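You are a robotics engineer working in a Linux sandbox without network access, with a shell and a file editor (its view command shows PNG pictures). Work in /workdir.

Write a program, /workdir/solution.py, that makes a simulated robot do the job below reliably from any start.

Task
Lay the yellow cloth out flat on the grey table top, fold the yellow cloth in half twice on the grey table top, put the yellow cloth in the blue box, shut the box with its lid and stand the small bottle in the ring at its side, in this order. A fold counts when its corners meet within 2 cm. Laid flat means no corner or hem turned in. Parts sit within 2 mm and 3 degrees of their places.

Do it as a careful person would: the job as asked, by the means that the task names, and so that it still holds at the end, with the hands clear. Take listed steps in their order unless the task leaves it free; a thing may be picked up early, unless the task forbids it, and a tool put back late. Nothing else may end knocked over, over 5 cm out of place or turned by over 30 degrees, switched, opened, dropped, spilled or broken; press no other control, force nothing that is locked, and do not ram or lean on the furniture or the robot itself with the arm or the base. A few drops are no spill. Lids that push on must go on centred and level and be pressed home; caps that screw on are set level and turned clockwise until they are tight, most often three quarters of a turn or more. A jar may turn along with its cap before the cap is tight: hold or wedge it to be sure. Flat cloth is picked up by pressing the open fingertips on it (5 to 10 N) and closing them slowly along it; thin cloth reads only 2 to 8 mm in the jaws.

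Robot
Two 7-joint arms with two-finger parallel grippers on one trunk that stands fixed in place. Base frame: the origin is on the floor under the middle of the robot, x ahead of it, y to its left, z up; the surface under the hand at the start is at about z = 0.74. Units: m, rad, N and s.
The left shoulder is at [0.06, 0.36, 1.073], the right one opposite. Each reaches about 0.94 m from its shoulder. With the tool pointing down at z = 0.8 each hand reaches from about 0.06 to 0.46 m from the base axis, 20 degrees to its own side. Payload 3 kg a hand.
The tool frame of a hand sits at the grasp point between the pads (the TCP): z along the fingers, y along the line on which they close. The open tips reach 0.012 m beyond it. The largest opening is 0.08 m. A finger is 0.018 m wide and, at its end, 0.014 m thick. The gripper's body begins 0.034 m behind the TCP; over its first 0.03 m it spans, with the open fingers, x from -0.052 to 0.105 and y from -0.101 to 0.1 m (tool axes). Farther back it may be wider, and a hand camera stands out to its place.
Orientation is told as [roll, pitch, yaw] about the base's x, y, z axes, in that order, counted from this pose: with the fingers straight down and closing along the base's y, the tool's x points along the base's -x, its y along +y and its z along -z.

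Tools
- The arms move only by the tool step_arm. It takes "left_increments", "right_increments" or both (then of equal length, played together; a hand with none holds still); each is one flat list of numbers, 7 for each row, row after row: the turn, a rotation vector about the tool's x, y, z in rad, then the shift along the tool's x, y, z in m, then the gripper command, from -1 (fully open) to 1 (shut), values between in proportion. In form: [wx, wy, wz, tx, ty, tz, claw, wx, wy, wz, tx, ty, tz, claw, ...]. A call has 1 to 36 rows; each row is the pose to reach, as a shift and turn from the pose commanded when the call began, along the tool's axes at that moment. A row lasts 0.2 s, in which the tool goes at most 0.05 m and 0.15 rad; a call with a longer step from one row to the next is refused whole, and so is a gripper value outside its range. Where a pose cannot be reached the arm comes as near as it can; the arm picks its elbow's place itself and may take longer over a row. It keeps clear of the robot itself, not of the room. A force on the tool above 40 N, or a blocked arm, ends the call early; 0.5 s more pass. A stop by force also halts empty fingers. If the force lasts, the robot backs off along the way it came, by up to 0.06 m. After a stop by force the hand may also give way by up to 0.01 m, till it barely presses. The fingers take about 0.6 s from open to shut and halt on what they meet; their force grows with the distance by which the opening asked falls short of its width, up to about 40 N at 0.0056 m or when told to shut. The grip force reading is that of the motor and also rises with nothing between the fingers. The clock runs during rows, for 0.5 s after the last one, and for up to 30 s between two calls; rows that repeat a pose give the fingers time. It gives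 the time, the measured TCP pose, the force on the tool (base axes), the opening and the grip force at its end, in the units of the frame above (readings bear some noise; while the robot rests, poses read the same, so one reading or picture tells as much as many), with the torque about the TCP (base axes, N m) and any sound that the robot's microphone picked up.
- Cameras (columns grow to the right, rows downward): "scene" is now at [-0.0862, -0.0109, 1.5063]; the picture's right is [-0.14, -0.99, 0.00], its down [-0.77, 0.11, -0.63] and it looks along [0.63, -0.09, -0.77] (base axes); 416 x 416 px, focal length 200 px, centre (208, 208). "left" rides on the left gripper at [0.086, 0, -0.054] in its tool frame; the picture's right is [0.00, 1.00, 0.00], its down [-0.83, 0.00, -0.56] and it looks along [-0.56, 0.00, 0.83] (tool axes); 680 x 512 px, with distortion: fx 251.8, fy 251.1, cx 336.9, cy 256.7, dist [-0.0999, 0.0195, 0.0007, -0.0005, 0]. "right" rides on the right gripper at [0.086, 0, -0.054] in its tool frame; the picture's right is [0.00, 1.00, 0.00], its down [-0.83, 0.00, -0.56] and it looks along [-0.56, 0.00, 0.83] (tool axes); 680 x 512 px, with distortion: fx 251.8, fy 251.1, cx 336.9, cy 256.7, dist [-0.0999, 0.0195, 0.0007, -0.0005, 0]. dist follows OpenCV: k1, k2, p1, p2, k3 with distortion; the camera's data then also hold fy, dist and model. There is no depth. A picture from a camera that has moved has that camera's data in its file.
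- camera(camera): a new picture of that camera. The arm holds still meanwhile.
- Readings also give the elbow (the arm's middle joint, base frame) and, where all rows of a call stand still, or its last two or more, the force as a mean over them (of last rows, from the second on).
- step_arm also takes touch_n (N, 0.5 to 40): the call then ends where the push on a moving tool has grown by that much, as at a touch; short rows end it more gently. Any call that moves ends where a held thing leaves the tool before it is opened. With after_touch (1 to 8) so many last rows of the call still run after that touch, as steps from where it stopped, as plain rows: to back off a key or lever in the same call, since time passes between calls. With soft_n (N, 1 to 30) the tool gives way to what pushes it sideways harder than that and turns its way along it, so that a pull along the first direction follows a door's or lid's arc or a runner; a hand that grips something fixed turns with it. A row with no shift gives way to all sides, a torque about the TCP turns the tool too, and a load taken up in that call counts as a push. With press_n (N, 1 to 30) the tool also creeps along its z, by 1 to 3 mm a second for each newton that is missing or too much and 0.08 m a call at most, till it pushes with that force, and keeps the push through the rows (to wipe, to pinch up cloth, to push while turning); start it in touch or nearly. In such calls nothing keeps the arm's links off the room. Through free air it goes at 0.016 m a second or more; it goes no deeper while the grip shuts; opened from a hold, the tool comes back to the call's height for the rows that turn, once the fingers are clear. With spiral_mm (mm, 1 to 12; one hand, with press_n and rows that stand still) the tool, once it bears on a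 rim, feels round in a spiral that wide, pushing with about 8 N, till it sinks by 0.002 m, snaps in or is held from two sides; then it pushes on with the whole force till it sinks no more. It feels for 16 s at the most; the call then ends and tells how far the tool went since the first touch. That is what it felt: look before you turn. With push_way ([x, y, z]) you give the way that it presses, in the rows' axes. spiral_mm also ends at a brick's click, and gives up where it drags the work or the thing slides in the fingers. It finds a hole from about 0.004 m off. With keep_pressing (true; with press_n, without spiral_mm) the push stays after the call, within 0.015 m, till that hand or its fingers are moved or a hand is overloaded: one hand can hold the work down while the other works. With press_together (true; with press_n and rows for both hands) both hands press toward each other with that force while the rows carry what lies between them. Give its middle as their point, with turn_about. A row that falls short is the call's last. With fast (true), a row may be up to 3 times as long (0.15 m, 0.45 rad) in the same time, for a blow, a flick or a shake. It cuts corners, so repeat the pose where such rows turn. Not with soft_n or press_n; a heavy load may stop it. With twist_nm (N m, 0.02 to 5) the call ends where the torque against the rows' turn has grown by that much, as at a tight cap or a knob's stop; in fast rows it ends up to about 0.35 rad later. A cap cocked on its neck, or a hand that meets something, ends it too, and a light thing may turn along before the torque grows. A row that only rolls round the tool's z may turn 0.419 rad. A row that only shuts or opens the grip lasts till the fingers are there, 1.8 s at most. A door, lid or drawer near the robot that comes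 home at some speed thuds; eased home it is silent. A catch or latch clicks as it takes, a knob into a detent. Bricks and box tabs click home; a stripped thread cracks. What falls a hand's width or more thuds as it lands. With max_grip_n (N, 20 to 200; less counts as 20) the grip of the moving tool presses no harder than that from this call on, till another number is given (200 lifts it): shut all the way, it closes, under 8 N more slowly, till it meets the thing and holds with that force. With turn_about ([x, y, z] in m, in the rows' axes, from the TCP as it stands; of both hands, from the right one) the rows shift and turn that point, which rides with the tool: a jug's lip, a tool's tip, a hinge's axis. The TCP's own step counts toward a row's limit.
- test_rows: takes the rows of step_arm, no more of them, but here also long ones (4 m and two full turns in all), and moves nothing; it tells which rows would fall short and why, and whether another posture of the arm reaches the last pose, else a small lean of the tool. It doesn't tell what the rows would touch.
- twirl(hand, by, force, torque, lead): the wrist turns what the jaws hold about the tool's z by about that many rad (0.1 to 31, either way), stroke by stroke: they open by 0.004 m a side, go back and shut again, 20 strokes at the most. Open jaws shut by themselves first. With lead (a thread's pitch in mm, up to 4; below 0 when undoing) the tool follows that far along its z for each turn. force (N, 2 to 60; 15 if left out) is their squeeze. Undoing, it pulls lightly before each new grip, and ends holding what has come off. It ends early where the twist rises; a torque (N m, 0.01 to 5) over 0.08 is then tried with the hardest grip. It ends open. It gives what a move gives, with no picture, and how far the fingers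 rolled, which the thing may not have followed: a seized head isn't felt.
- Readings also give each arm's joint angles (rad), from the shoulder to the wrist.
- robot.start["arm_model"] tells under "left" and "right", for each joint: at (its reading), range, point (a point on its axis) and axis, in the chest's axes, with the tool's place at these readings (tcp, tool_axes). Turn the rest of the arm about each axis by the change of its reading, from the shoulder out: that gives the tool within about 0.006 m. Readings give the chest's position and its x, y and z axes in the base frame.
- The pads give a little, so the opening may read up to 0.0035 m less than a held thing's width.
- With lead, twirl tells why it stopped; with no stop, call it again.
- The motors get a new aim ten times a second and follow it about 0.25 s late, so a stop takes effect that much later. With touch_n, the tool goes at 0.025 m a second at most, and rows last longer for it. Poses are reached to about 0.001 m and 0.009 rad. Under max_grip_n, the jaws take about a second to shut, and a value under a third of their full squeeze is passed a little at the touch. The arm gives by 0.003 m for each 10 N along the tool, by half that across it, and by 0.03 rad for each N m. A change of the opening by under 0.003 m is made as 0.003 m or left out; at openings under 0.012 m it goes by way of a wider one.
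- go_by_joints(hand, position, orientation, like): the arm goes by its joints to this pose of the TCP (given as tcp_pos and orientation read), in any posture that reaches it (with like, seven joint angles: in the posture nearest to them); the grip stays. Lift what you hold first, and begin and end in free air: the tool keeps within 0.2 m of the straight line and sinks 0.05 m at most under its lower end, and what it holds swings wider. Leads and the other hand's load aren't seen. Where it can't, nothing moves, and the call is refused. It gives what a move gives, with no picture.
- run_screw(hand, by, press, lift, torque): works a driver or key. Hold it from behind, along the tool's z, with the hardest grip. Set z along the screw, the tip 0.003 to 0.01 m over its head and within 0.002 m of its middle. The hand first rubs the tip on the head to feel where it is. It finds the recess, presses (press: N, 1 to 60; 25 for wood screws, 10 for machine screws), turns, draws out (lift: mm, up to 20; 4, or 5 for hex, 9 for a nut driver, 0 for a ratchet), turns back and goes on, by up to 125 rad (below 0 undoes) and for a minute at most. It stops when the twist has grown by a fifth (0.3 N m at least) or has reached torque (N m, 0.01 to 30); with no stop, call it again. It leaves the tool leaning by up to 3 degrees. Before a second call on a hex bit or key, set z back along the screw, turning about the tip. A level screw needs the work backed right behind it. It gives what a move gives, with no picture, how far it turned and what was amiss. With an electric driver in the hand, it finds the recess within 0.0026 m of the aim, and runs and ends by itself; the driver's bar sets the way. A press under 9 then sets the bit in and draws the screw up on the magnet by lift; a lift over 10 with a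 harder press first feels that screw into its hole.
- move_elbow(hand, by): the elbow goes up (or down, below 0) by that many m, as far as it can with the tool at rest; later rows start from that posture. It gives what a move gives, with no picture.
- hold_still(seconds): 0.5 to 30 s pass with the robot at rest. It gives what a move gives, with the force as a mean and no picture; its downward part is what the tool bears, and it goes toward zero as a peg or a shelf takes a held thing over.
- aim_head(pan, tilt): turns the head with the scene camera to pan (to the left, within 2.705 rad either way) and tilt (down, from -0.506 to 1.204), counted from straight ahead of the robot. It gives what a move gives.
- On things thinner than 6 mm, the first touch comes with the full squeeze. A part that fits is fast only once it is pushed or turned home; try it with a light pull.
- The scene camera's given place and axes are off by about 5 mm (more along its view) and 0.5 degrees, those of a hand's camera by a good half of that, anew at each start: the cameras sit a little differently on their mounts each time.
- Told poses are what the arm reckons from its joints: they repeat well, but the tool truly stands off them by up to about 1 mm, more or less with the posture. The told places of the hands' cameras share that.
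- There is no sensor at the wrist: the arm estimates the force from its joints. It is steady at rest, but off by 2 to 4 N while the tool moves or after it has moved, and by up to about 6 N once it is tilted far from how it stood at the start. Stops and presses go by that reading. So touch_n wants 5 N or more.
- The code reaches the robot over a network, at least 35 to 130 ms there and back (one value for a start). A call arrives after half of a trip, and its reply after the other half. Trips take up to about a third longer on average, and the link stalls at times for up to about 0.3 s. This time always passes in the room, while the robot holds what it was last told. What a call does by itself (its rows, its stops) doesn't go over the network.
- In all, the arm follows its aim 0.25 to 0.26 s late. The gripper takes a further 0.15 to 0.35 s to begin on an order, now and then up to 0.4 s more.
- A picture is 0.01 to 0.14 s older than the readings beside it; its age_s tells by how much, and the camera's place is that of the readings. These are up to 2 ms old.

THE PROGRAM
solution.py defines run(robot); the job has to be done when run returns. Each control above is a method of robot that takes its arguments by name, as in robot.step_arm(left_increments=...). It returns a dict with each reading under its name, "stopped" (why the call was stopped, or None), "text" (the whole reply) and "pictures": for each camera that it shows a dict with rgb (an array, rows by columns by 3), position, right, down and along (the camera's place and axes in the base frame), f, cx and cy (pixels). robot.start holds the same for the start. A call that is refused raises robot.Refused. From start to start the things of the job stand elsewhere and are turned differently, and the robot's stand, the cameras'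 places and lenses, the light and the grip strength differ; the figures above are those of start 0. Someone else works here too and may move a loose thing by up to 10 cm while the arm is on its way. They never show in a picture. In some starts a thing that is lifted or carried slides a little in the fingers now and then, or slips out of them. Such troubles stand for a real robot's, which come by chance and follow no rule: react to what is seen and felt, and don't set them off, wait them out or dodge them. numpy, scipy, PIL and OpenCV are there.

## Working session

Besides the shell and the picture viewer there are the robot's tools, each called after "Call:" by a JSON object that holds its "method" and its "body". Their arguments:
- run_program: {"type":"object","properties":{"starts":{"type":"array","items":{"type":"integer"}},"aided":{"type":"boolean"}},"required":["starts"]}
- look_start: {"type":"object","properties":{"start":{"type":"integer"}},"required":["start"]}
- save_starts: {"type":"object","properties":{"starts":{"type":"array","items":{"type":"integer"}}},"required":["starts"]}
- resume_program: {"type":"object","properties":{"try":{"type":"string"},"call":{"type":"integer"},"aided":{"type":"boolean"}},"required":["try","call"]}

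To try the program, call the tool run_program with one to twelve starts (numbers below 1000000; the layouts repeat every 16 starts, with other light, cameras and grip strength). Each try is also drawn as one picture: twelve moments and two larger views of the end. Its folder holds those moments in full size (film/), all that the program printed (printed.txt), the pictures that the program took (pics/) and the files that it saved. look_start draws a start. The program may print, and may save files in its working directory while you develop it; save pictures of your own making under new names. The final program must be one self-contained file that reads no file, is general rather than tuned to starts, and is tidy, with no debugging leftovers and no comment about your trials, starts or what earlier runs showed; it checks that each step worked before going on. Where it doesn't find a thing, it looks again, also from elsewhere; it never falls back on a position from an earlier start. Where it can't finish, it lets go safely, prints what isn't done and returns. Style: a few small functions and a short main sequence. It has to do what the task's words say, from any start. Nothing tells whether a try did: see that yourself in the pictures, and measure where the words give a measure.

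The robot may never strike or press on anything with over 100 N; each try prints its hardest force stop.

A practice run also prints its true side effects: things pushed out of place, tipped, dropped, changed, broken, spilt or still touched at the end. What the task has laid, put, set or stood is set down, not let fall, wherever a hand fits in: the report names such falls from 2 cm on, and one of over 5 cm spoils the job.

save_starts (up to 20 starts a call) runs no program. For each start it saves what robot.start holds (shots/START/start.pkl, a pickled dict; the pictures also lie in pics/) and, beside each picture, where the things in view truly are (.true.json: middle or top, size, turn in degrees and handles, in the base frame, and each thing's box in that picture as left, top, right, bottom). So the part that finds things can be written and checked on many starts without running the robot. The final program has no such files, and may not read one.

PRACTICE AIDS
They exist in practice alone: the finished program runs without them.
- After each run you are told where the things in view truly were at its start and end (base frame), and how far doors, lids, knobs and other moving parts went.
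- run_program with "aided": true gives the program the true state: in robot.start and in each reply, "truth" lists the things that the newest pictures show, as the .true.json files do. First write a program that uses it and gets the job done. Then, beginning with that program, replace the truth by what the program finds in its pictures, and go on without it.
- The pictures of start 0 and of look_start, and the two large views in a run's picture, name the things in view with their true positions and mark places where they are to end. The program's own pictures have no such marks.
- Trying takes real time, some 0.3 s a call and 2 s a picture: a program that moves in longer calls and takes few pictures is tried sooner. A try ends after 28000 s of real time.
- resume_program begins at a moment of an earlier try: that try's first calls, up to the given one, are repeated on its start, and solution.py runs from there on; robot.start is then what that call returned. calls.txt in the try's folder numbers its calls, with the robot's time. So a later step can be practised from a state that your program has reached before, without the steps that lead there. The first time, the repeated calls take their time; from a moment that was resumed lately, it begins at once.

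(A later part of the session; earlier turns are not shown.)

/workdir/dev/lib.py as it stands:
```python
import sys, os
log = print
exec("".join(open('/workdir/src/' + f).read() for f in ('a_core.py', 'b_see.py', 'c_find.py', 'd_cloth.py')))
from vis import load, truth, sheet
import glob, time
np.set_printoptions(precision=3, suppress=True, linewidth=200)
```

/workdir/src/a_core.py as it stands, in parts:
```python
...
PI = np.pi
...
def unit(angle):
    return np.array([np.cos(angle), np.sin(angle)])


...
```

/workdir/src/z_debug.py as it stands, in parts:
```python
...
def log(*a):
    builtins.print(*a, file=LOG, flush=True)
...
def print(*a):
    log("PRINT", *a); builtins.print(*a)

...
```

View /tmp/m.png

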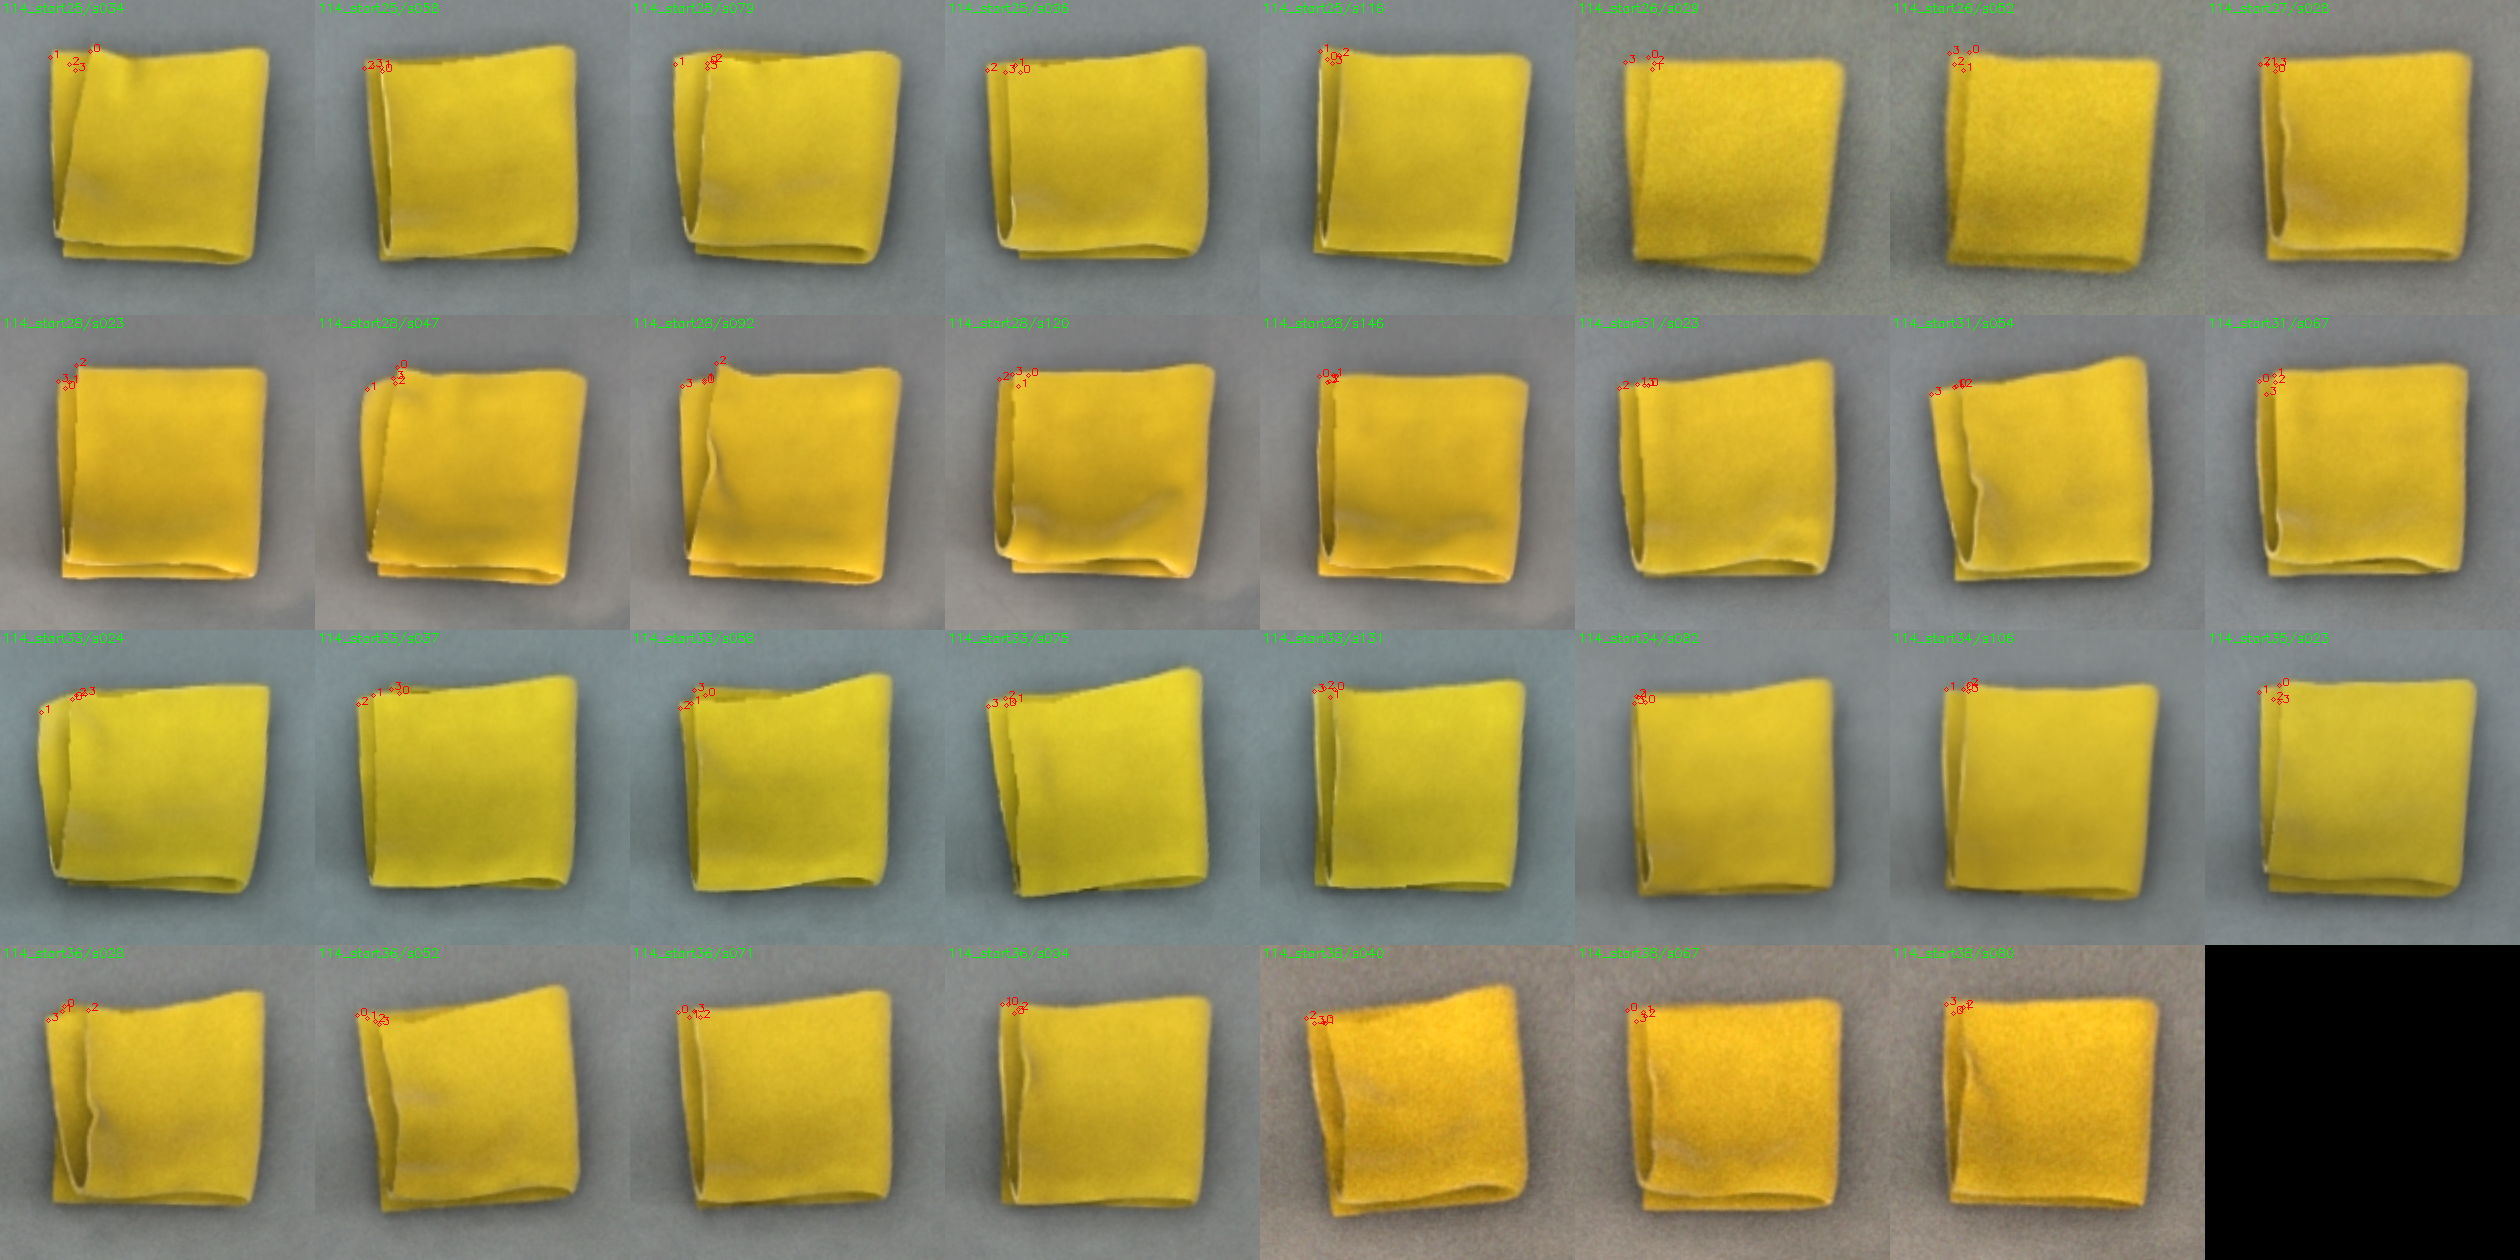

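```bash
cd /workdir; python - <<'E'
import re,glob
for f in sorted(glob.glob('runs/104_*/log.txt')+glob.glob('runs/112_*/log.txt')+glob.glob('runs/114_*/log.txt')):
    T=open(f).read().split('\nROUND ')
    out=[]
    for i,t in enumerate(T[:-1]):
        if t.startswith('1 '):
            P=[l for l in t.split('\n') if ' pinch ' in l]
            if not P or 'far_corners' not in t: continue
            w=re.findall(r'w=([0-9.]+) gf=(\d+)',P[-2]+P[-1]); z=re.findall(r'[-0-9.]+',P[-2].split('[')[1])[2]
            out.append('%s%s/%s z%s'%('+' if 'FOLD 2' in t else '!' if 'PRINT' in t else '-','>'.join('%.1f'%(float(a)*1000) for a,b in w),w[-1][1],z[-2:]))
    print(f[5:16],*out,sep='  ')
E
sed -n '/^ROUND 1 291/,/^ROUND 1 324/p' runs/114_start38/log.txt | sed -E 's/E=\[[^]]*\] q=\[[^]]*\]//g; s/ +/ /g' | cut -c1-170
```

```text
104_start10  +7.8>7.6/25 z59  +8.3>7.8/26 z58
104_start11  +8.6>7.7/12 z58
104_start12  +10.1>9.0/18 z58
104_start4/  +9.7>9.0/24 z58
104_start6/  +9.6>9.0/26 z57
104_start9/  +9.2>8.9/31 z58
112_start13  +8.1>7.8/19 z58
112_start14  -4.3>4.1/43 z58  +7.4>7.2/38 z58
112_start15  +8.2>8.0/27 z58
112_start16  +9.0>7.8/18 z59  +9.8>8.6/33 z59
112_start17  +8.8>8.1/24 z58  +7.5>7.2/28 z58  +8.6>8.5/27 z58  +8.7>8.3/36 z58
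112_start18
112_start19  +9.2>8.6/31 z58
112_start21  +8.6>8.5/26 z58
112_start23  +8.5>7.1/6 z58
112_start24  +9.6>8.6/21 z58  +10.6>9.2/18 z58  +9.2>8.9/22 z58  +9.2>8.9/22 z58
114_start25  +7.3>6.7/22 z59  -5.9>5.1/18 z59  +10.0>9.5/28 z58  -6.5>5.4/18 z59  +11.3>10.0/22 z58  +8.1>6.7/23 z76  -5.9>4.6/17 z59  +8.9>8.1/29 z58
114_start26  -4.6>4.2/34 z58  +8.6>8.4/26 z58  -6.6>5.7/6 z58  +9.0>8.1/34 z57
114_start27  +10.7>10.0/18 z59
114_start28  +9.0>8.3/22 z58  +8.6>8.0/21 z58  +8.6>8.0/22 z58  +11.2>9.9/19 z59  +10.2>9.6/19 z58
114_start31  -6.9>6.0/20 z58  +9.0>8.6/30 z58  -5.2>4.2/31 z59  +9.3>8.5/28 z58  +9.7>8.7/28 z58
114_start33  -6.3>4.6/27 z58  +8.4>7.3/20 z58  +8.8>6.6/22 z58  -8.0>5.3/27 z58  +10.9>8.0/21 z58  -6.6>4.9/16 z59  -7.3>5.3/11 z58  +8.8>8.0/25 z58  -7.3>5.9/21 z59  !8.8>8.0/24 z58  -5.9>4.6/16 z58  +8.8>7.7/23 z58
114_start34  -7.7>4.0/43 z58  -7.2>4.8/43 z58  -7.2>6.1/6 z58  !8.3>7.4/36 z59  -6.9>6.1/6 z58  +8.5>8.1/22 z57  -6.1>4.2/43 z58  +9.2>8.1/40 z57
114_start35  +8.6>7.7/30 z58
114_start36  -6.7>5.3/22 z58  +12.4>10.3/17 z58  +8.2>6.9/11 z58  -6.9>6.5/14 z58  +10.3>9.7/20 z58  -5.9>4.8/13 z58  +10.5>9.2/18 z57
114_start38  !8.2>7.8/32 z58  +8.6>7.0/7 z58  +8.2>8.2/30 z58  +9.0>8.6/34 z58
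ROUND 1 291 STRIP 5 8
measures folded once [0.1458 0.2857] [0.0081 0.0046 0.0064 0.0029] 0.956
t=294.1 fold R [ 0.749 0.024 0.85 0.023 -0.002 0.002] F=[-0.1, -1.0, -1.0] w=0.0476 gf=0 
 shot 25 right fold-far_corners [[0.806, 0.143, 0.751], [0.811, -0.131, 0.756], [0.807, -0.139, 0.743], [0.808, 0.138, 0.743]] 0.52
t=295.2 pinch R [ 0.749 0.024 0.9 0.023 -0.003 0.002] F=[1.1, -0.1, -2.1] w=0.0476 gf=0 
t=296.7 pinch R [ 0.754 -0.11 0.821 0.033 0.002 -0.002] F=[-0.5, -0.4, -1.5] w=0.0476 gf=0 
t=300.3 pinch R [ 0.752 -0.11 0.763 0.025 0.002 -0.002] F=[-0.6, 1.1, 0.0] w=0.0476 gf=0 
t=302.3 pinch R [ 0.754 -0.109 0.758 0.024 0.005 -0.009] F=[-2.5, 0.0, 13.3] w=0.0476 gf=0 
t=305.6 pinch R [ 0.755 -0.108 0.758 0.028 0.007 -0.011] F=[-0.8, -0.9, 12.8] w=0.0082 gf=34 
t=306.4 pinch R [ 0.752 -0.109 0.764 0.028 0.004 0. ] F=[0.4, -0.3, -1.6] w=0.0078 gf=32 
t=308.9 fold R [ 0.752 -0.085 0.85 0.03 -0.005 -0.002] F=[-0.3, 0.1, -2.5] w=0.0078 gf=32 
 shot 26 right fold-far_corners [[0.837, 0.021, 0.752], [0.795, -0.117, 0.848], [0.799, -0.111, 0.831], [0.84, 0.02, 0.743]] 0.28
PRINT box_cloth: the cloth is not where it should be
t=312.6 let_go R [ 0.753 -0.084 0.778 0.03 -0.002 -0.005] F=[-0.2, 1.9, 2.2] w=0.0078 gf=32 
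t=314.5 unpinch R [ 0.752 -0.084 0.775 0.026 -0.003 0.002] F=[-0.1, 0.7, -0.8] w=0.0546 gf=0 
t=315.6 unpinch R [ 0.752 -0.084 0.836 0.026 -0.003 -0. ] F=[0.2, 0.4, -2.0] w=0.0546 gf=0 
t=317.4 park L [ 0.551 0.421 1.049 -0.004 -0.002 -0.009] F=[1.6, -0.5, 0.3] w=0.08 gf=0 R [ 0.752 -0.084 0.9 0.026 -0.003 0.002] F=[0.2, 2.2, -2.0] w=0.0546 gf=0 
t=319.7 park L [ 0.55 0.42 1.049 -0.002 -0.004 0.002] F=[1.7, -0.7, -1.0] w=0.08 gf=0 R [ 0.548 -0.42 1.048 0.002 0. -0.002] F=[0.7, 2.0, -1.5] w=0.0796 gf=0 
t=324.5 view_cloth R [ 0.696 -0.001 1.051 -0. -0.002 -0.002] F=[0.6, 0.6, -1.5] w=0.0796 gf=0 
 shot 27 right box_cloth-view_cloth [[0.838, 0.018, 0.752], [0.81, -0.081, 0.785], [0.815, -0.082, 0.773], [0.84, 0.016, 0.743]] 0.3
ROUND 1 324 STRIP 2 5
```

```bash
cd /workdir/dev; cat > f2g.py <<'E'
from lib import *
import re,ast
rows=[]
for f in sorted(glob.glob('../runs/104_*/log.txt')+glob.glob('../runs/112_*/log.txt')+glob.glob('../runs/114_*/log.txt')):
    T=open(f).read().split('\nROUND ')
    for i,t in enumerate(T[:-1]):
        if t.startswith('1 '):
            L=t.split('\n'); P=[l for l in L if ' pinch ' in l]
            if not P or 'far_corners' not in t: continue
            s=[l for l in L if l.startswith('  shot')][0]
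            c=np.array(ast.literal_eval(s[s.index('[['):s.index(']]')+2]))*1000
            o=np.argsort(c[:,1]); R=sorted(c[o[:2]],key=lambda p:p[2]); 
            p=np.array([float(x) for x in re.findall(r'[-0-9.]+',P[-3].split('[')[1].split(']')[0])]); F=np.array([unit(p[3]),unit(p[3]+PI/2)])
            w=float(re.findall(r'w=([0-9.]+)',P[-1])[0])*1000
            a=F@(p[:2]*1000-R[0][:2]); b=F@(R[1]-R[0])[:2]
            again=T[i-1].startswith('1 ')
            rows.append((w,f"{f[8:19]} w {w:.1f} {'again' if again else '     '} tcp-outer {a[0]:.0f} {a[1]:.0f}  top-outer {b[0]:.0f} {b[1]:.0f} z {R[0][2]-740:.0f} {R[1][2]-740:.0f}"))
for w,r in sorted(rows): print(r)
E
python f2g.py
```

```text
114_start34 w 4.0       tcp-outer -59 33  top-outer 1 7 z 3 9
112_start14 w 4.1       tcp-outer -57 36  top-outer 0 9 z 3 9
114_start26 w 4.2       tcp-outer -50 35  top-outer 7 9 z 3 12
114_start31 w 4.2       tcp-outer -51 37  top-outer 5 13 z 3 15
114_start34 w 4.2       tcp-outer -54 36  top-outer 3 11 z 4 12
114_start25 w 4.6       tcp-outer -51 31  top-outer 6 6 z 3 7
114_start33 w 4.6       tcp-outer -47 36  top-outer 6 9 z 3 18
114_start33 w 4.6       tcp-outer -48 35  top-outer 7 12 z 3 11
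114_start34 w 4.8 again tcp-outer -53 36  top-outer 3 8 z 3 8
114_start36 w 4.8       tcp-outer -52 34  top-outer 5 9 z 3 7
114_start33 w 4.9       tcp-outer -43 38  top-outer 13 14 z 3 8
114_start25 w 5.1       tcp-outer -42 34  top-outer 15 8 z 3 14
114_start33 w 5.3       tcp-outer -44 36  top-outer 13 11 z 4 9
114_start33 w 5.3 again tcp-outer -43 40  top-outer 10 14 z 3 8
114_start36 w 5.3       tcp-outer -51 32  top-outer 4 9 z 3 14
114_start25 w 5.4       tcp-outer -45 33  top-outer 8 9 z 3 17
114_start26 w 5.7       tcp-outer -50 35  top-outer 5 8 z 3 15
114_start33 w 5.9       tcp-outer -39 37  top-outer 15 9 z 3 14
114_start31 w 6.0       tcp-outer -48 36  top-outer 8 10 z 3 8
114_start34 w 6.1       tcp-outer -45 37  top-outer 15 12 z 3 10
114_start34 w 6.1       tcp-outer -45 42  top-outer 13 15 z 4 14
114_start36 w 6.5       tcp-outer -45 38  top-outer 12 11 z 4 8
114_start33 w 6.6       tcp-outer -45 36  top-outer 10 9 z 3 16
114_start25 w 6.7       tcp-outer -41 36  top-outer 14 11 z 7 16
114_start25 w 6.7       tcp-outer -52 31  top-outer 3 9 z 4 10
114_start36 w 6.9       tcp-outer -44 35  top-outer 14 10 z 3 5
114_start38 w 7.0       tcp-outer -45 36  top-outer 13 11 z 4 9
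112_start23 w 7.1       tcp-outer -55 32  top-outer 3 6 z 3 10
112_start14 w 7.2 again tcp-outer -53 38  top-outer 1 12 z 3 8
112_start17 w 7.2       tcp-outer -55 30  top-outer 3 10 z 6 11
114_start33 w 7.3 again tcp-outer -42 37  top-outer 10 10 z 5 11
114_start34 w 7.4 again tcp-outer -44 41  top-outer 14 15 z 3 8
104_start10 w 7.6       tcp-outer -40 43  top-outer 19 16 z 3 14
104_start11 w 7.7       tcp-outer -51 34  top-outer 5 12 z 3 8
114_start33 w 7.7 again tcp-outer -43 38  top-outer 6 16 z 3 17
114_start35 w 7.7       tcp-outer -49 34  top-outer 4 12 z 3 18
104_start10 w 7.8       tcp-outer -46 35  top-outer 6 12 z 3 16
112_start13 w 7.8       tcp-outer -59 33  top-outer 3 10 z 3 15
112_start16 w 7.8       tcp-outer -49 32  top-outer 5 8 z 3 17
114_start38 w 7.8       tcp-outer -52 31  top-outer 4 8 z 3 16
112_start15 w 8.0       tcp-outer -57 31  top-outer 0 5 z 6 11
114_start28 w 8.0       tcp-outer -56 32  top-outer -4 8 z 5 23
114_start28 w 8.0       tcp-outer -58 31  top-outer -6 9 z 3 23
114_start33 w 8.0 again tcp-outer -39 38  top-outer 14 11 z 3 8
114_start33 w 8.0 again tcp-outer -40 36  top-outer 11 8 z 3 14
114_start33 w 8.0 again tcp-outer -46 31  top-outer 6 5 z 3 8
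112_start17 w 8.1       tcp-outer -59 32  top-outer -4 6 z 4 13
114_start25 w 8.1 again tcp-outer -47 33  top-outer 5 10 z 3 7
114_start26 w 8.1 again tcp-outer -52 33  top-outer 5 9 z 3 12
114_start34 w 8.1 again tcp-outer -45 36  top-outer 6 13 z 4 13
114_start34 w 8.1 again tcp-outer -52 36  top-outer 3 8 z 4 8
114_start38 w 8.2       tcp-outer -46 35  top-outer 12 12 z 4 17
112_start17 w 8.3       tcp-outer -57 35  top-outer -0 5 z 3 14
114_start28 w 8.3       tcp-outer -58 32  top-outer -6 12 z 3 19
114_start26 w 8.4 again tcp-outer -53 32  top-outer 5 2 z 3 10
112_start17 w 8.5       tcp-outer -58 31  top-outer -4 3 z 4 12
112_start21 w 8.5       tcp-outer -54 31  top-outer -3 10 z 5 20
114_start31 w 8.5 again tcp-outer -43 29  top-outer 9 0 z 4 14
112_start16 w 8.6       tcp-outer -52 31  top-outer 3 6 z 7 14
112_start19 w 8.6       tcp-outer -50 29  top-outer 2 6 z 3 15
112_start24 w 8.6       tcp-outer -55 28  top-outer 3 1 z 5 10
114_start31 w 8.6 again tcp-outer -49 35  top-outer 6 6 z 3 7
114_start38 w 8.6       tcp-outer -47 32  top-outer 4 10 z 3 20
114_start31 w 8.7       tcp-outer -51 33  top-outer 1 11 z 8 19
104_start9/ w 8.9       tcp-outer -49 32  top-outer 6 11 z 3 17
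112_start24 w 8.9       tcp-outer -52 30  top-outer 4 5 z 3 8
112_start24 w 8.9       tcp-outer -57 32  top-outer -1 4 z 3 16
104_start12 w 9.0       tcp-outer -50 30  top-outer 0 10 z 5 23
104_start4/ w 9.0       tcp-outer -52 35  top-outer 3 13 z 4 17
104_start6/ w 9.0       tcp-outer -56 30  top-outer -6 11 z 7 22
112_start24 w 9.2       tcp-outer -57 30  top-outer -5 3 z 7 17
114_start36 w 9.2 again tcp-outer -46 37  top-outer 7 15 z 4 6
114_start25 w 9.5 again tcp-outer -40 35  top-outer 10 9 z 3 13
114_start28 w 9.6       tcp-outer -51 33  top-outer 6 12 z 6 15
114_start36 w 9.7 again tcp-outer -45 33  top-outer 7 9 z 3 7
114_start28 w 9.9       tcp-outer -50 33  top-outer 2 12 z 3 17
114_start25 w 10.0 again tcp-outer -43 13  top-outer 7 -15 z 13 21
114_start27 w 10.0       tcp-outer -46 32  top-outer 7 10 z 5 11
114_start36 w 10.3 again tcp-outer -47 9  top-outer 2 -20 z 5 11
```

```bash
cd /workdir; cat build.sh; wc -l src/*; cat src/a_*.py src/b_*.py
```

```text
#!/bin/bash
cd /workdir; cat src/[a-f]_*.py src/z_debug.py "$@" > solution.py; (cd /tmp; python -c "
import sys; sys.path.insert(0,'/workdir'); import solution")
  205 src/a_core.py
  187 src/b_see.py
   83 src/c_find.py
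  359 src/d_cloth.py
  155 src/e_rigid.py
   39 src/f_main.py
   68 src/z_debug.py
 1096 total
"""Lay the yellow cloth flat, fold it twice, box it, shut the box and stand the bottle in the ring.

A pose is [x, y, z, yaw, lean about x, lean about y], with the jaws' gap as an optional seventh number.
"""
from contextlib import suppress

import cv2
import numpy as np
from scipy.optimize import least_squares
from scipy.spatial.transform import Rotation

PI = np.pi
SIDE = {"left": 1, "right": -1}
OTHER = {"left": "right", "right": "left"}
DOWN = np.diag([-1.0, 1.0, -1.0])
TABLE = 0.74
CLOTH, LAYER, DRAGGED = 0.272, 0.0044, 0.108
ROOM, WALL, BY_WALL, GAP = 0.375, -0.88, -0.78, 0.042
BOX, BOX_RIM = 0.186, 0.785
LID_ON_TABLE, LID_ON_BOX, KNOB_Z, KNOB = 0.749, 0.788, 0.767, 0.028
RING_PLACE, RING_RADIUS, RING_RIM = np.array([0.111, -0.055]), 0.0197, 0.771
CAP_Z, CAP_IN_RING, BOTTLE = 0.818, 0.822, 0.029
DICE = np.random.default_rng(0)


class Failed(Exception):
    """A step did not work out."""


class Slipped(Failed):
    """The fingers lost what they held."""


# ---------------------------------------------------------------- geometry

def wrap(angle, period=2 * PI):
    return (angle + period / 2) % period - period / 2


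def unit(angle):
    return np.array([np.cos(angle), np.sin(angle)])


def bearing(vector):
    return np.arctan2(vector[1], vector[0])


def norm(vectors):
    return np.linalg.norm(vectors, axis=-1)


def axes(pose):
    lean, yaw = Rotation.from_rotvec([pose[4], pose[5], 0]), Rotation.from_euler("z", pose[3])
    return (lean * yaw).as_matrix() @ DOWN


def outward(hand, xy):
    """The level vector from a hand's shoulder to a point."""
    return np.asarray(xy[:2]) - [0.06, 0.36 * SIDE[hand]]


def lean_needed(hand, xy, z):
    """How far the tool has to tilt away from the shoulder to reach a point, or toward it to keep the elbow in front."""
    t = np.arange(-15, 51) / 50
    out = norm(outward(hand, xy)) - 0.21 * np.sin(t) - 0.088 * np.cos(t)
    up = z - 1.073 + 0.21 * np.cos(t) - 0.088 * np.sin(t)
    least = np.interp(z, [0.8, 1.02], [0.22, 0.36])
    return t[np.argmin(np.maximum(np.hypot(out, up), 0.705) - np.minimum(out, least) + abs(t) / 1000)]


def aim(hand, xy, z, yaw, gap=None, lean=None, toward=None):
    """The pose at a point, its fingers tilted toward a bearing (by default as the reach demands)."""
    lean = lean_needed(hand, xy, z) if lean is None else lean
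    toward = bearing(outward(hand, xy)) if toward is None else toward
    return np.r_[xy[:2], z, yaw, lean * unit(toward - PI / 2), [] if gap is None else gap]


def in_range(hand, xy, yaw):
    """The equal of a yaw that the wrist can turn to."""
    mid = bearing(outward(hand, xy)) - SIDE[hand] * PI / 4
    return mid + wrap(yaw - mid)


def parked(hand):
    return aim(hand, [0.55, 0.42 * SIDE[hand]], 1.05, 0, 0.08)


def raised(pose, height):
    return np.r_[pose[:2], pose[2] + height, pose[3:]]


def spun(vectors, angle):
    return vectors @ np.array([unit(angle), unit(angle + PI / 2)])


def pose_of(place, frame, near):
    """The pose of a tool frame, with the yaw that lies nearest to a given one."""
    turn = Rotation.from_matrix(frame @ DOWN)
    up = turn.apply([0, 0, 1])
    lean = np.array([-up[1], up[0], 0]) / np.sinc(np.arccos(min(up[2], 1)) / PI)
    yaw = (Rotation.from_rotvec(-lean) * turn).as_rotvec()[2]
    return np.r_[place, near + wrap(yaw - near), lean[:2]]


# ---------------------------------------------------------------- the arms

class Rig:
    def __init__(self, robot):
        self.robot = robot
        self.state = dict(robot.start)
        self.gap = {h: 0.0 if self.state[h + "_grip_force"] > 3 else self.width(h) for h in SIDE}
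        self.mount = np.zeros(6)

    def call(self, control, **arguments):
        try:
            self.state.update(getattr(self.robot, control)(**arguments))
        except self.robot.Refused as why:
            raise Failed(f"{control} was refused: {why}") from why

    def width(self, hand):
        return self.state[hand + "_grip_width"]

    def pose(self, hand):
        place = self.state[hand + "_tcp_pos"]
        frame = Rotation.from_euler("xyz", self.state[hand + "_orientation"]).as_matrix() @ DOWN
        return pose_of(place, frame, bearing(outward(hand, place)) + SIDE[hand] * self.state[hand + "_joint angles"][6])

    def holds(self, hand):
        return self.gap[hand] == 0 and self.width(hand) > 0.0012

    def rows(self, hand, path):
        here = self.pose(hand)
        back = axes(here).T
        return [float(v) for p in path for v in
                (*Rotation.from_matrix(back @ axes(p)).as_rotvec(), *(back @ (p[:3] - here[:3])), max(1 - p[6] / 0.04, -1))]

    def play(self, paths, **options):
        """Play rows of poses with gaps. Returns whether a touch ended them; any other early end is a failure."""
        count = len(next(iter(paths.values())))
        for part in np.array_split(np.arange(count), -(-count // 36)):
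            rows = {h + "_increments": self.rows(h, [path[i] for i in part]) for h, path in paths.items()}
            self.call("step_arm", **rows, **options)
            self.gap.update({h: path[part[-1]][6] for h, path in paths.items()})
            stopped = self.state["stopped"]
            if stopped and "left the tool" in stopped:
                raise Slipped("what was held left the fingers")
            if stopped and {"touch_n", "spiral_mm"} & set(options):
                return True
            if stopped:
                raise Failed(stopped.split(";")[0])
            if "press_n" not in options and max(norm(self.pose(h)[:3] - paths[h][part[-1]][:3]) for h in paths) > 0.025:
                raise Failed("an arm fell short of its aim")
        return False

    def move(self, goals, step=0.04, hold=0, **options):
        """Move each hand in straight legs through its list of poses, the hands in step."""
        at = {h: np.r_[self.pose(h), self.gap[h]] for h in goals}
        paths = {h: [] for h in goals}
        for leg in zip(*goals.values()):
            to = {h: np.r_[p, at[h][len(p):]] for h, p in zip(goals, leg)}
            count = max(max(norm((to[h] - at[h])[:3]) / step, norm((to[h] - at[h])[3:6]) / 0.125) for h in goals)
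            for h in goals:
                paths[h] += list(np.linspace(at[h], to[h], int(count + 1.98))[1:])
            at = to
        return self.play({h: path + [at[h]] * (hold if path else 1) for h, path in paths.items()}, **options)

    def go(self, hand, *poses, **options):
        return self.move({hand: poses}, **options)

    def jaws(self, hands, gap, rows=1, hold=3, shift=(0, 0), **options):
        """Open or shut the jaws over some rows, in which the hands may also shift along the table."""
        shares = np.r_[np.arange(1, rows + 1) / rows, np.ones(hold)]
        return self.play({h: [np.r_[self.pose(h), self.gap[h]] + share * np.r_[shift, 0, 0, 0, 0, gap - self.gap[h]]
                              for share in shares] for h in hands}, **options)

    def untwist(self, hand):
        """Bring the elbow back above the line from the shoulder to the hand, the tool staying where it is."""
        pose, like = self.pose(hand), np.array(self.state[hand + "_joint angles"])
        if abs(like[2]) > 0.35:
            like[[0, 2, 4]] = -SIDE[hand] * bearing(outward(hand, pose)), 0, 0
            like[6] = SIDE[hand] * (pose[3] - bearing(outward(hand, pose)))
            with suppress(Failed):
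                self.call("go_by_joints", hand=hand, position=pose[:3].tolist(), like=like.tolist(),
                          orientation=self.state[hand + "_orientation"])

    def travel(self, goals):
        """Take empty hands to their poses at a height that clears the things on the table; an idle hand makes room."""
        def high(pose):
            return raised(pose, max(0, 0.9 - pose[2]))
        for hand in set(SIDE) - set(goals):
            if SIDE[hand] * self.pose(hand)[1] < min(0.37, 0.33 + SIDE[hand] * goals[OTHER[hand]][1]):
                goals = {**goals, hand: parked(hand)}
        if any(self.pose(h)[2] < 0.89 for h in goals):
            self.move({h: [high(self.pose(h))] for h in goals})
        for hand in goals:
            self.untwist(hand)
        self.move({h: [high(pose), pose] for h, pose in goals.items()}, step=0.048)

    def park(self, *hands):
        self.travel({h: parked(h) for h in hands})

    def picture(self, camera):
        pic = self.robot.camera(camera=camera)["pictures"][camera]
        pic = {**pic, **{key: np.array(pic[key], float) for key in ("position", "right", "down", "along")}}
        return remounted(pic, self.mount) if camera == "right" else pic


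# ---------------------------------------------------------------- seeing

def project(pic, points):
    offset = points - pic["position"]
    depth = np.maximum(offset @ pic["along"], 1e-3)
    x, y = offset @ pic["right"] / depth, offset @ pic["down"] / depth
    k1, k2, p1, p2, k3 = pic.get("dist", np.zeros(5))
    r2 = x * x + y * y
    bulge = 1 + r2 * (k1 + r2 * (k2 + r2 * k3))
    u = pic["f"] * (x * bulge + 2 * p1 * x * y + p2 * (r2 + 2 * x * x)) + pic["cx"]
    v = pic.get("fy", pic["f"]) * (y * bulge + p1 * (r2 + 2 * y * y) + 2 * p2 * x * y) + pic["cy"]
    return np.where(r2 < 4, [u, v], -100).astype(np.float32)


def camera_axes(pic):
    return np.array([pic["right"], pic["down"], pic["along"]])


def remounted(pic, mount):
    """A picture whose camera is shifted and turned a little along its own axes."""
    frame = camera_axes(pic)
    right, down, along = Rotation.from_rotvec(mount[3:]).as_matrix().T @ frame
    return {**pic, "position": pic["position"] + mount[:3] @ frame, "right": right, "down": down, "along": along}


def swung(pic, point, normal):
    """A picture whose camera is swung about a point so that a plane's normal is up, and the way back into space."""
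    turn = Rotation.align_vectors([[0, 0, 1]], [normal])[0]
    pic = {**pic, **{key: turn.apply(pic[key]) for key in ("right", "down", "along")},
           "position": point + turn.apply(pic["position"] - point)}
    return pic, lambda xy: point + (xy - point[:2]) @ turn.as_matrix()[:2]


class Plan:
    """A picture redrawn as a map of the level plane at height z, with a mask for each colour."""

    def __init__(self, pic, z, centre=(0.61, -0.175), half=(0.39, 0.775), cell=0.002):
        self.pic, self.z, self.cell = pic, z, cell
        self.origin = np.asarray(centre[:2]) - half
        count = (2 * np.broadcast_to(half, 2) / cell).astype(int)
        self.xy = self.origin + cell * np.dstack(np.meshgrid(*map(np.arange, count)))
        u, v = project(pic, np.dstack([self.xy, np.full(count[::-1], z)]))
        self.rgb = cv2.remap(cv2.GaussianBlur(pic["rgb"], (0, 0), 0.7), u, v, cv2.INTER_LINEAR)
        hue, colour, light = cv2.split(cv2.cvtColor(self.rgb.astype(np.float32), cv2.COLOR_RGB2HSV))
        self.seen = (u > 2) & (v > 2) & (u < pic["rgb"].shape[1] - 3) & (v < pic["rgb"].shape[0] - 3)
        self.above_fingers = self.seen & (v < pic["cy"] + 0.31 * pic["f"])
        vivid = self.seen & (colour > 0.42) & (light > 18)
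        self.yellow = vivid & (hue > 34) & (hue < 75) & (colour > 0.5)
        self.orange = vivid & (hue > 10) & (hue < 34) & (colour > 0.55)
        self.red = vivid & ((hue < 9) | (hue > 335))
        self.blue = vivid & (hue > 200) & (hue < 245)
        self.bluish = self.seen & (colour > 0.26) & (hue > 195) & (hue < 260)

    def outlines(self, mask, holes=False):
        """The outlines of a mask's patches, or of the holes in them, the largest first."""
        found, family = cv2.findContours(mask.astype(np.uint8), cv2.RETR_CCOMP, cv2.CHAIN_APPROX_NONE)
        found = [c[:, 0] for i, c in enumerate(found) if (family[0, i, 3] >= 0) == holes and len(c) > 8]
        return sorted((self.origin + self.cell * c for c in found), key=area, reverse=True)

    def cells(self, xy):
        return np.round((np.asarray(xy)[..., :2] - self.origin) / self.cell).astype(np.int32)

    def at(self, mask, xy):
        column, row = np.moveaxis(np.clip(self.cells(xy), 0, np.array(mask.shape[::-1]) - 1), -1, 0)
        return mask[row, column]

    def filled(self, *outlines):
        mask = np.zeros(self.seen.shape, np.uint8)
        for outline in outlines:
            cv2.fillPoly(mask, [self.cells(outline)], 1)
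        return mask

    def depth(self, mask):
        """How far each cell lies inside a mask."""
        return cv2.distanceTransform(np.pad(mask.astype(np.uint8), 1), cv2.DIST_L2, 5)[1:-1, 1:-1] * self.cell


def area(outline):
    return cv2.contourArea(outline.astype(np.float32))


def middle(outline):
    m = cv2.moments((outline - outline[0]).astype(np.float32) * 1000)
    return outline[0] + np.array([m["m10"], m["m01"]]) / max(m["m00"], 1e-6) / 1000


def see_cloth(plan):
    patches = plan.outlines(plan.yellow)
    return middle(patches[0]) if patches and area(patches[0]) > 0.003 else None


def see_laundry(plan):
    """The farthest point of the orange laundry in front of the robot."""
    patches = [patch for patch in plan.outlines(plan.orange & (abs(plan.xy[..., 1]) < 0.35)) if area(patch) > 0.01]
    return max(np.vstack(patches), key=lambda xy: xy[0]) if patches else None


def see_knob(plan):
    for hole in plan.outlines(plan.blue, holes=True) + plan.outlines(plan.bluish, holes=True):
        inside = plan.filled(hole) > 0
        width = min(cv2.minAreaRect(hole.astype(np.float32))[1])
        if 0.022 < width < 0.046 and area(hole) < 0.0024 and plan.yellow[inside].mean() < 0.2:
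            return middle(hole)
    return None


def see_cap(plan):
    for patch in plan.outlines(plan.red):
        around = norm(plan.xy - middle(patch)) < 0.025
        if 0.00007 < area(patch) < 0.0015 and plan.orange[around].mean() < 0.1:
            return middle(patch)
    return None


def see_box(plan):
    """The middle of the open box: the widest blue patch that has no knob."""
    depth = plan.depth(plan.filled(*plan.outlines(plan.blue | plan.yellow))) * (plan.depth(~plan.blue) < 0.1)
    knob = see_knob(plan)
    if knob is not None:
        depth[norm(plan.xy - knob) < 0.14] = 0
    for _ in range(4):
        spot = plan.xy.reshape(-1, 2)[depth.argmax()]
        around = norm(plan.xy - spot)
        if depth.max() > 0.06 and plan.blue[abs(around - 0.085) < 0.005].mean() > 0.4:
            return spot
        depth[around < 0.1] = 0
    return None


def blue_edge(pic, z, centre):
    """Points on the edge of the blue patch around a point, as rays along the camera's axes."""
    plan = Plan(pic, z, centre, 0.17, 0.0006)
    edge = np.vstack([o for o in plan.outlines(plan.blue) if area(o) > 0.002] or [np.zeros((0, 2))])[::3]
    edge = edge[plan.at(plan.depth(plan.seen), edge) > 0.002]
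    if len(edge) < 100:
        raise Failed("the blue edges are not in view")
    return edge, (np.c_[edge, np.full(len(edge), z)] - pic["position"]) @ camera_axes(pic).T


def fit_square(pics, guess, free):
    """Fit the box's rim or the lid's plate to the blue edges.

    The twelve numbers are the square's pose and the camera's mounting error; free lists those to fit
    besides x, y and yaw. A guess without a yaw counts as rough. Also gives the share of the edge that was seen.
    """
    edges, rays = zip(*(blue_edge(pic, guess[2], guess) for pic in pics))
    numbers = np.r_[guess, np.zeros(12 - len(guess))]
    stages = [(0.002, [0, 1, 3, *free]), (0.0006, [0, 1, 3, *free])]
    if len(guess) == 3:
        steps = np.vstack([edge[6:] - edge[:-6] for edge in edges])
        numbers[3] = np.angle(np.exp(4j * bearing(steps.T)).sum()) / 4
        stages.insert(0, (0.008, [0, 1, 3]))

    def misfit(values, which, scale):
        numbers[which] = values
        frame, hits = axes(numbers) @ DOWN, []
        for pic, ray in zip(pics, rays):
            pic = remounted(pic, numbers[6:])
            eye = (pic["position"] - numbers[:3]) @ frame
            ray = ray @ camera_axes(pic) @ frame
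            hits.append(eye[:2] - ray[:, :2] * eye[2] / ray[:, 2:])
        off = (abs(np.vstack(hits)).max(1) - BOX / 2) / scale
        return np.r_[scale * np.sign(off) * np.sqrt(np.log1p(off ** 2)), numbers[6:] * [0.3, 0.3, 0.3, 0.2, 0.2, 0.2]]

    for scale, which in stages:
        left_over = misfit(least_squares(misfit, numbers[which], args=(which, scale), x_scale=0.01).x, which, scale)
    return numbers[:6], numbers[6:], (abs(left_over) < 0.00085).sum() * 0.0018 / (4 * BOX * len(pics))


def fit_ring(pics, box):
    """The middle of the ring, on whichever side of the box it is."""
    plans = [Plan(pic, RING_RIM, box, 0.17, 0.0005) for pic in pics]
    probes = RING_PLACE + 0.013 * unit(np.linspace(-1.5, 1, 9)).T
    yaw = max(box[3] + np.arange(4) * PI / 2, key=lambda a: sum(p.at(p.blue, box[:2] + spun(probes, a)).sum() for p in plans))
    guess, arc = box[:2] + spun(RING_PLACE, yaw), []
    for plan in plans:
        edge = plan.outlines(plan.blue)[0] - guess
        away = guess - plan.pic["position"][:2]
        arc += list(edge[(abs(norm(edge) - RING_RADIUS) < 0.005) & (edge @ away > 0) & (edge @ unit(yaw) > -0.003)])
    if len(arc) < 60:
        raise Failed("the ring is not in view")

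    def misfit(shift):
        return np.r_[norm(np.array(arc) - shift) - RING_RADIUS, shift]
    return guess + least_squares(misfit, [0, 0], loss="cauchy", f_scale=0.001, x_scale=0.01).x
```

```bash
cd /workdir; cat src/c_*.py
```

```text
# ---------------------------------------------------------------- finding things

STATIONS = [("right", 0.57, -0.55), ("right", 0.62, -0.15), ("right", 0.45, -0.68), ("right", 0.68, -0.68),
            ("right", 0.48, -0.3), ("left", 0.5, 0.3), ("left", 0.62, 0.08)]


def search(rig, name, see, z, stations=STATIONS):
    """Look over the table from one place after another until a thing is seen."""
    for hand, *xy in stations:
        rig.travel({hand: aim(hand, xy, 1.12, 0, 0.08, lean=0.25, toward=PI)})
        spot = see(Plan(rig.picture(hand), z))
        if spot is not None:
            return spot
    raise Failed(f"the {name} is nowhere to be seen")


def off_wall(pose, sway=0):
    """A pose for looking, moved to the left until the hand is clear of the wall, even if it sways along its jaws."""
    body = np.array([(0.105, 0, 0), (-0.03, 0.1 + sway, 0), (-0.03, -0.1 - sway, 0)]) @ axes(pose).T
    return np.r_[pose[0], max(pose[1], WALL - body[:, 1].min()), pose[2:]]


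def look_closely(rig, see, point, half=0.15):
    """The right camera's place, and where it sees a thing on the plane that faces it through a point."""
    pic = rig.picture("right")
    facing, into_space = swung(pic, point, pic["position"] - point)
    spot = see(Plan(facing, point[2], point, half, 0.0006))
    if spot is None:
        raise Failed("the thing is no longer where it was seen")
    return pic["position"], into_space(spot)


def locate(rig, see, point, grip_at):
    """A thing's place in space, from two views on either side above the pose that would grip it."""
    total, weighted, rays = np.zeros((3, 3)), np.zeros(3), []
    for shift in (-0.05, 0.05):
        pose = off_wall(grip_at(point + [0, 0, 0.12]), 0.05)
        pose[:3] += shift * axes(pose)[:, 1]
        rig.travel({"right": pose})
        eye, point = look_closely(rig, see, point)
        across = np.eye(3) - np.outer(point - eye, point - eye) / norm(point - eye) ** 2
        total, weighted, rays = total + across, weighted + across @ eye, rays + [(eye, across)]
    point = np.linalg.solve(total, weighted)
    if max(norm(across @ (point - eye)) for eye, across in rays) > 0.003 or not TABLE < point[2] < 0.88:
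        raise Failed("two views of the thing disagree")
    return point


def find(rig, name, see, z, grip_at):
    return locate(rig, see, np.r_[search(rig, name, see, z), z], grip_at)


def measure_box(rig, xy, z):
    """The box's pose from three views, which also calibrate the right camera, and these views."""
    for _ in range(2):
        pics, start = [], bearing(outward("right", xy))
        for turn, height in ((2.2, 0.19), (0.8, 0.14), (-0.6, 0.19)):
            rig.travel({"right": off_wall(aim("right", xy, z + height, start + turn, 0.08))})
            pics.append(rig.picture("right"))
        box, mount, share = fit_square(pics, np.r_[xy[:2], z], range(6, 12))
        log("box", box, mount, share)
        if share > 0.6 and norm(box[:2] - xy[:2]) < 0.03 and abs(mount[:3]).max() < 0.012:
            rig.mount = rig.mount + mount
            return box, [remounted(pic, mount) for pic in pics]
        xy = box[:2]
    raise Failed("the box's outline is unclear")


def find_box(rig):
    return measure_box(rig, search(rig, "box", see_box, BOX_RIM), BOX_RIM)[0]


def survey(rig, known):
    """Find where the free part of the table begins, where the box stands and where the cloth lies."""
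    rig.call("aim_head", pan=0, tilt=0.75)
    rig.park(*SIDE)
    known["near"] = search(rig, "laundry", see_laundry, 0.775, STATIONS[::-1])[0]
    known["box"] = find_box(rig)
    known.update(cloth=search(rig, "cloth", see_cloth, TABLE), folds=0, dragged=False, passed=None, misses=0)
    log("near", known["near"])
    return True
```

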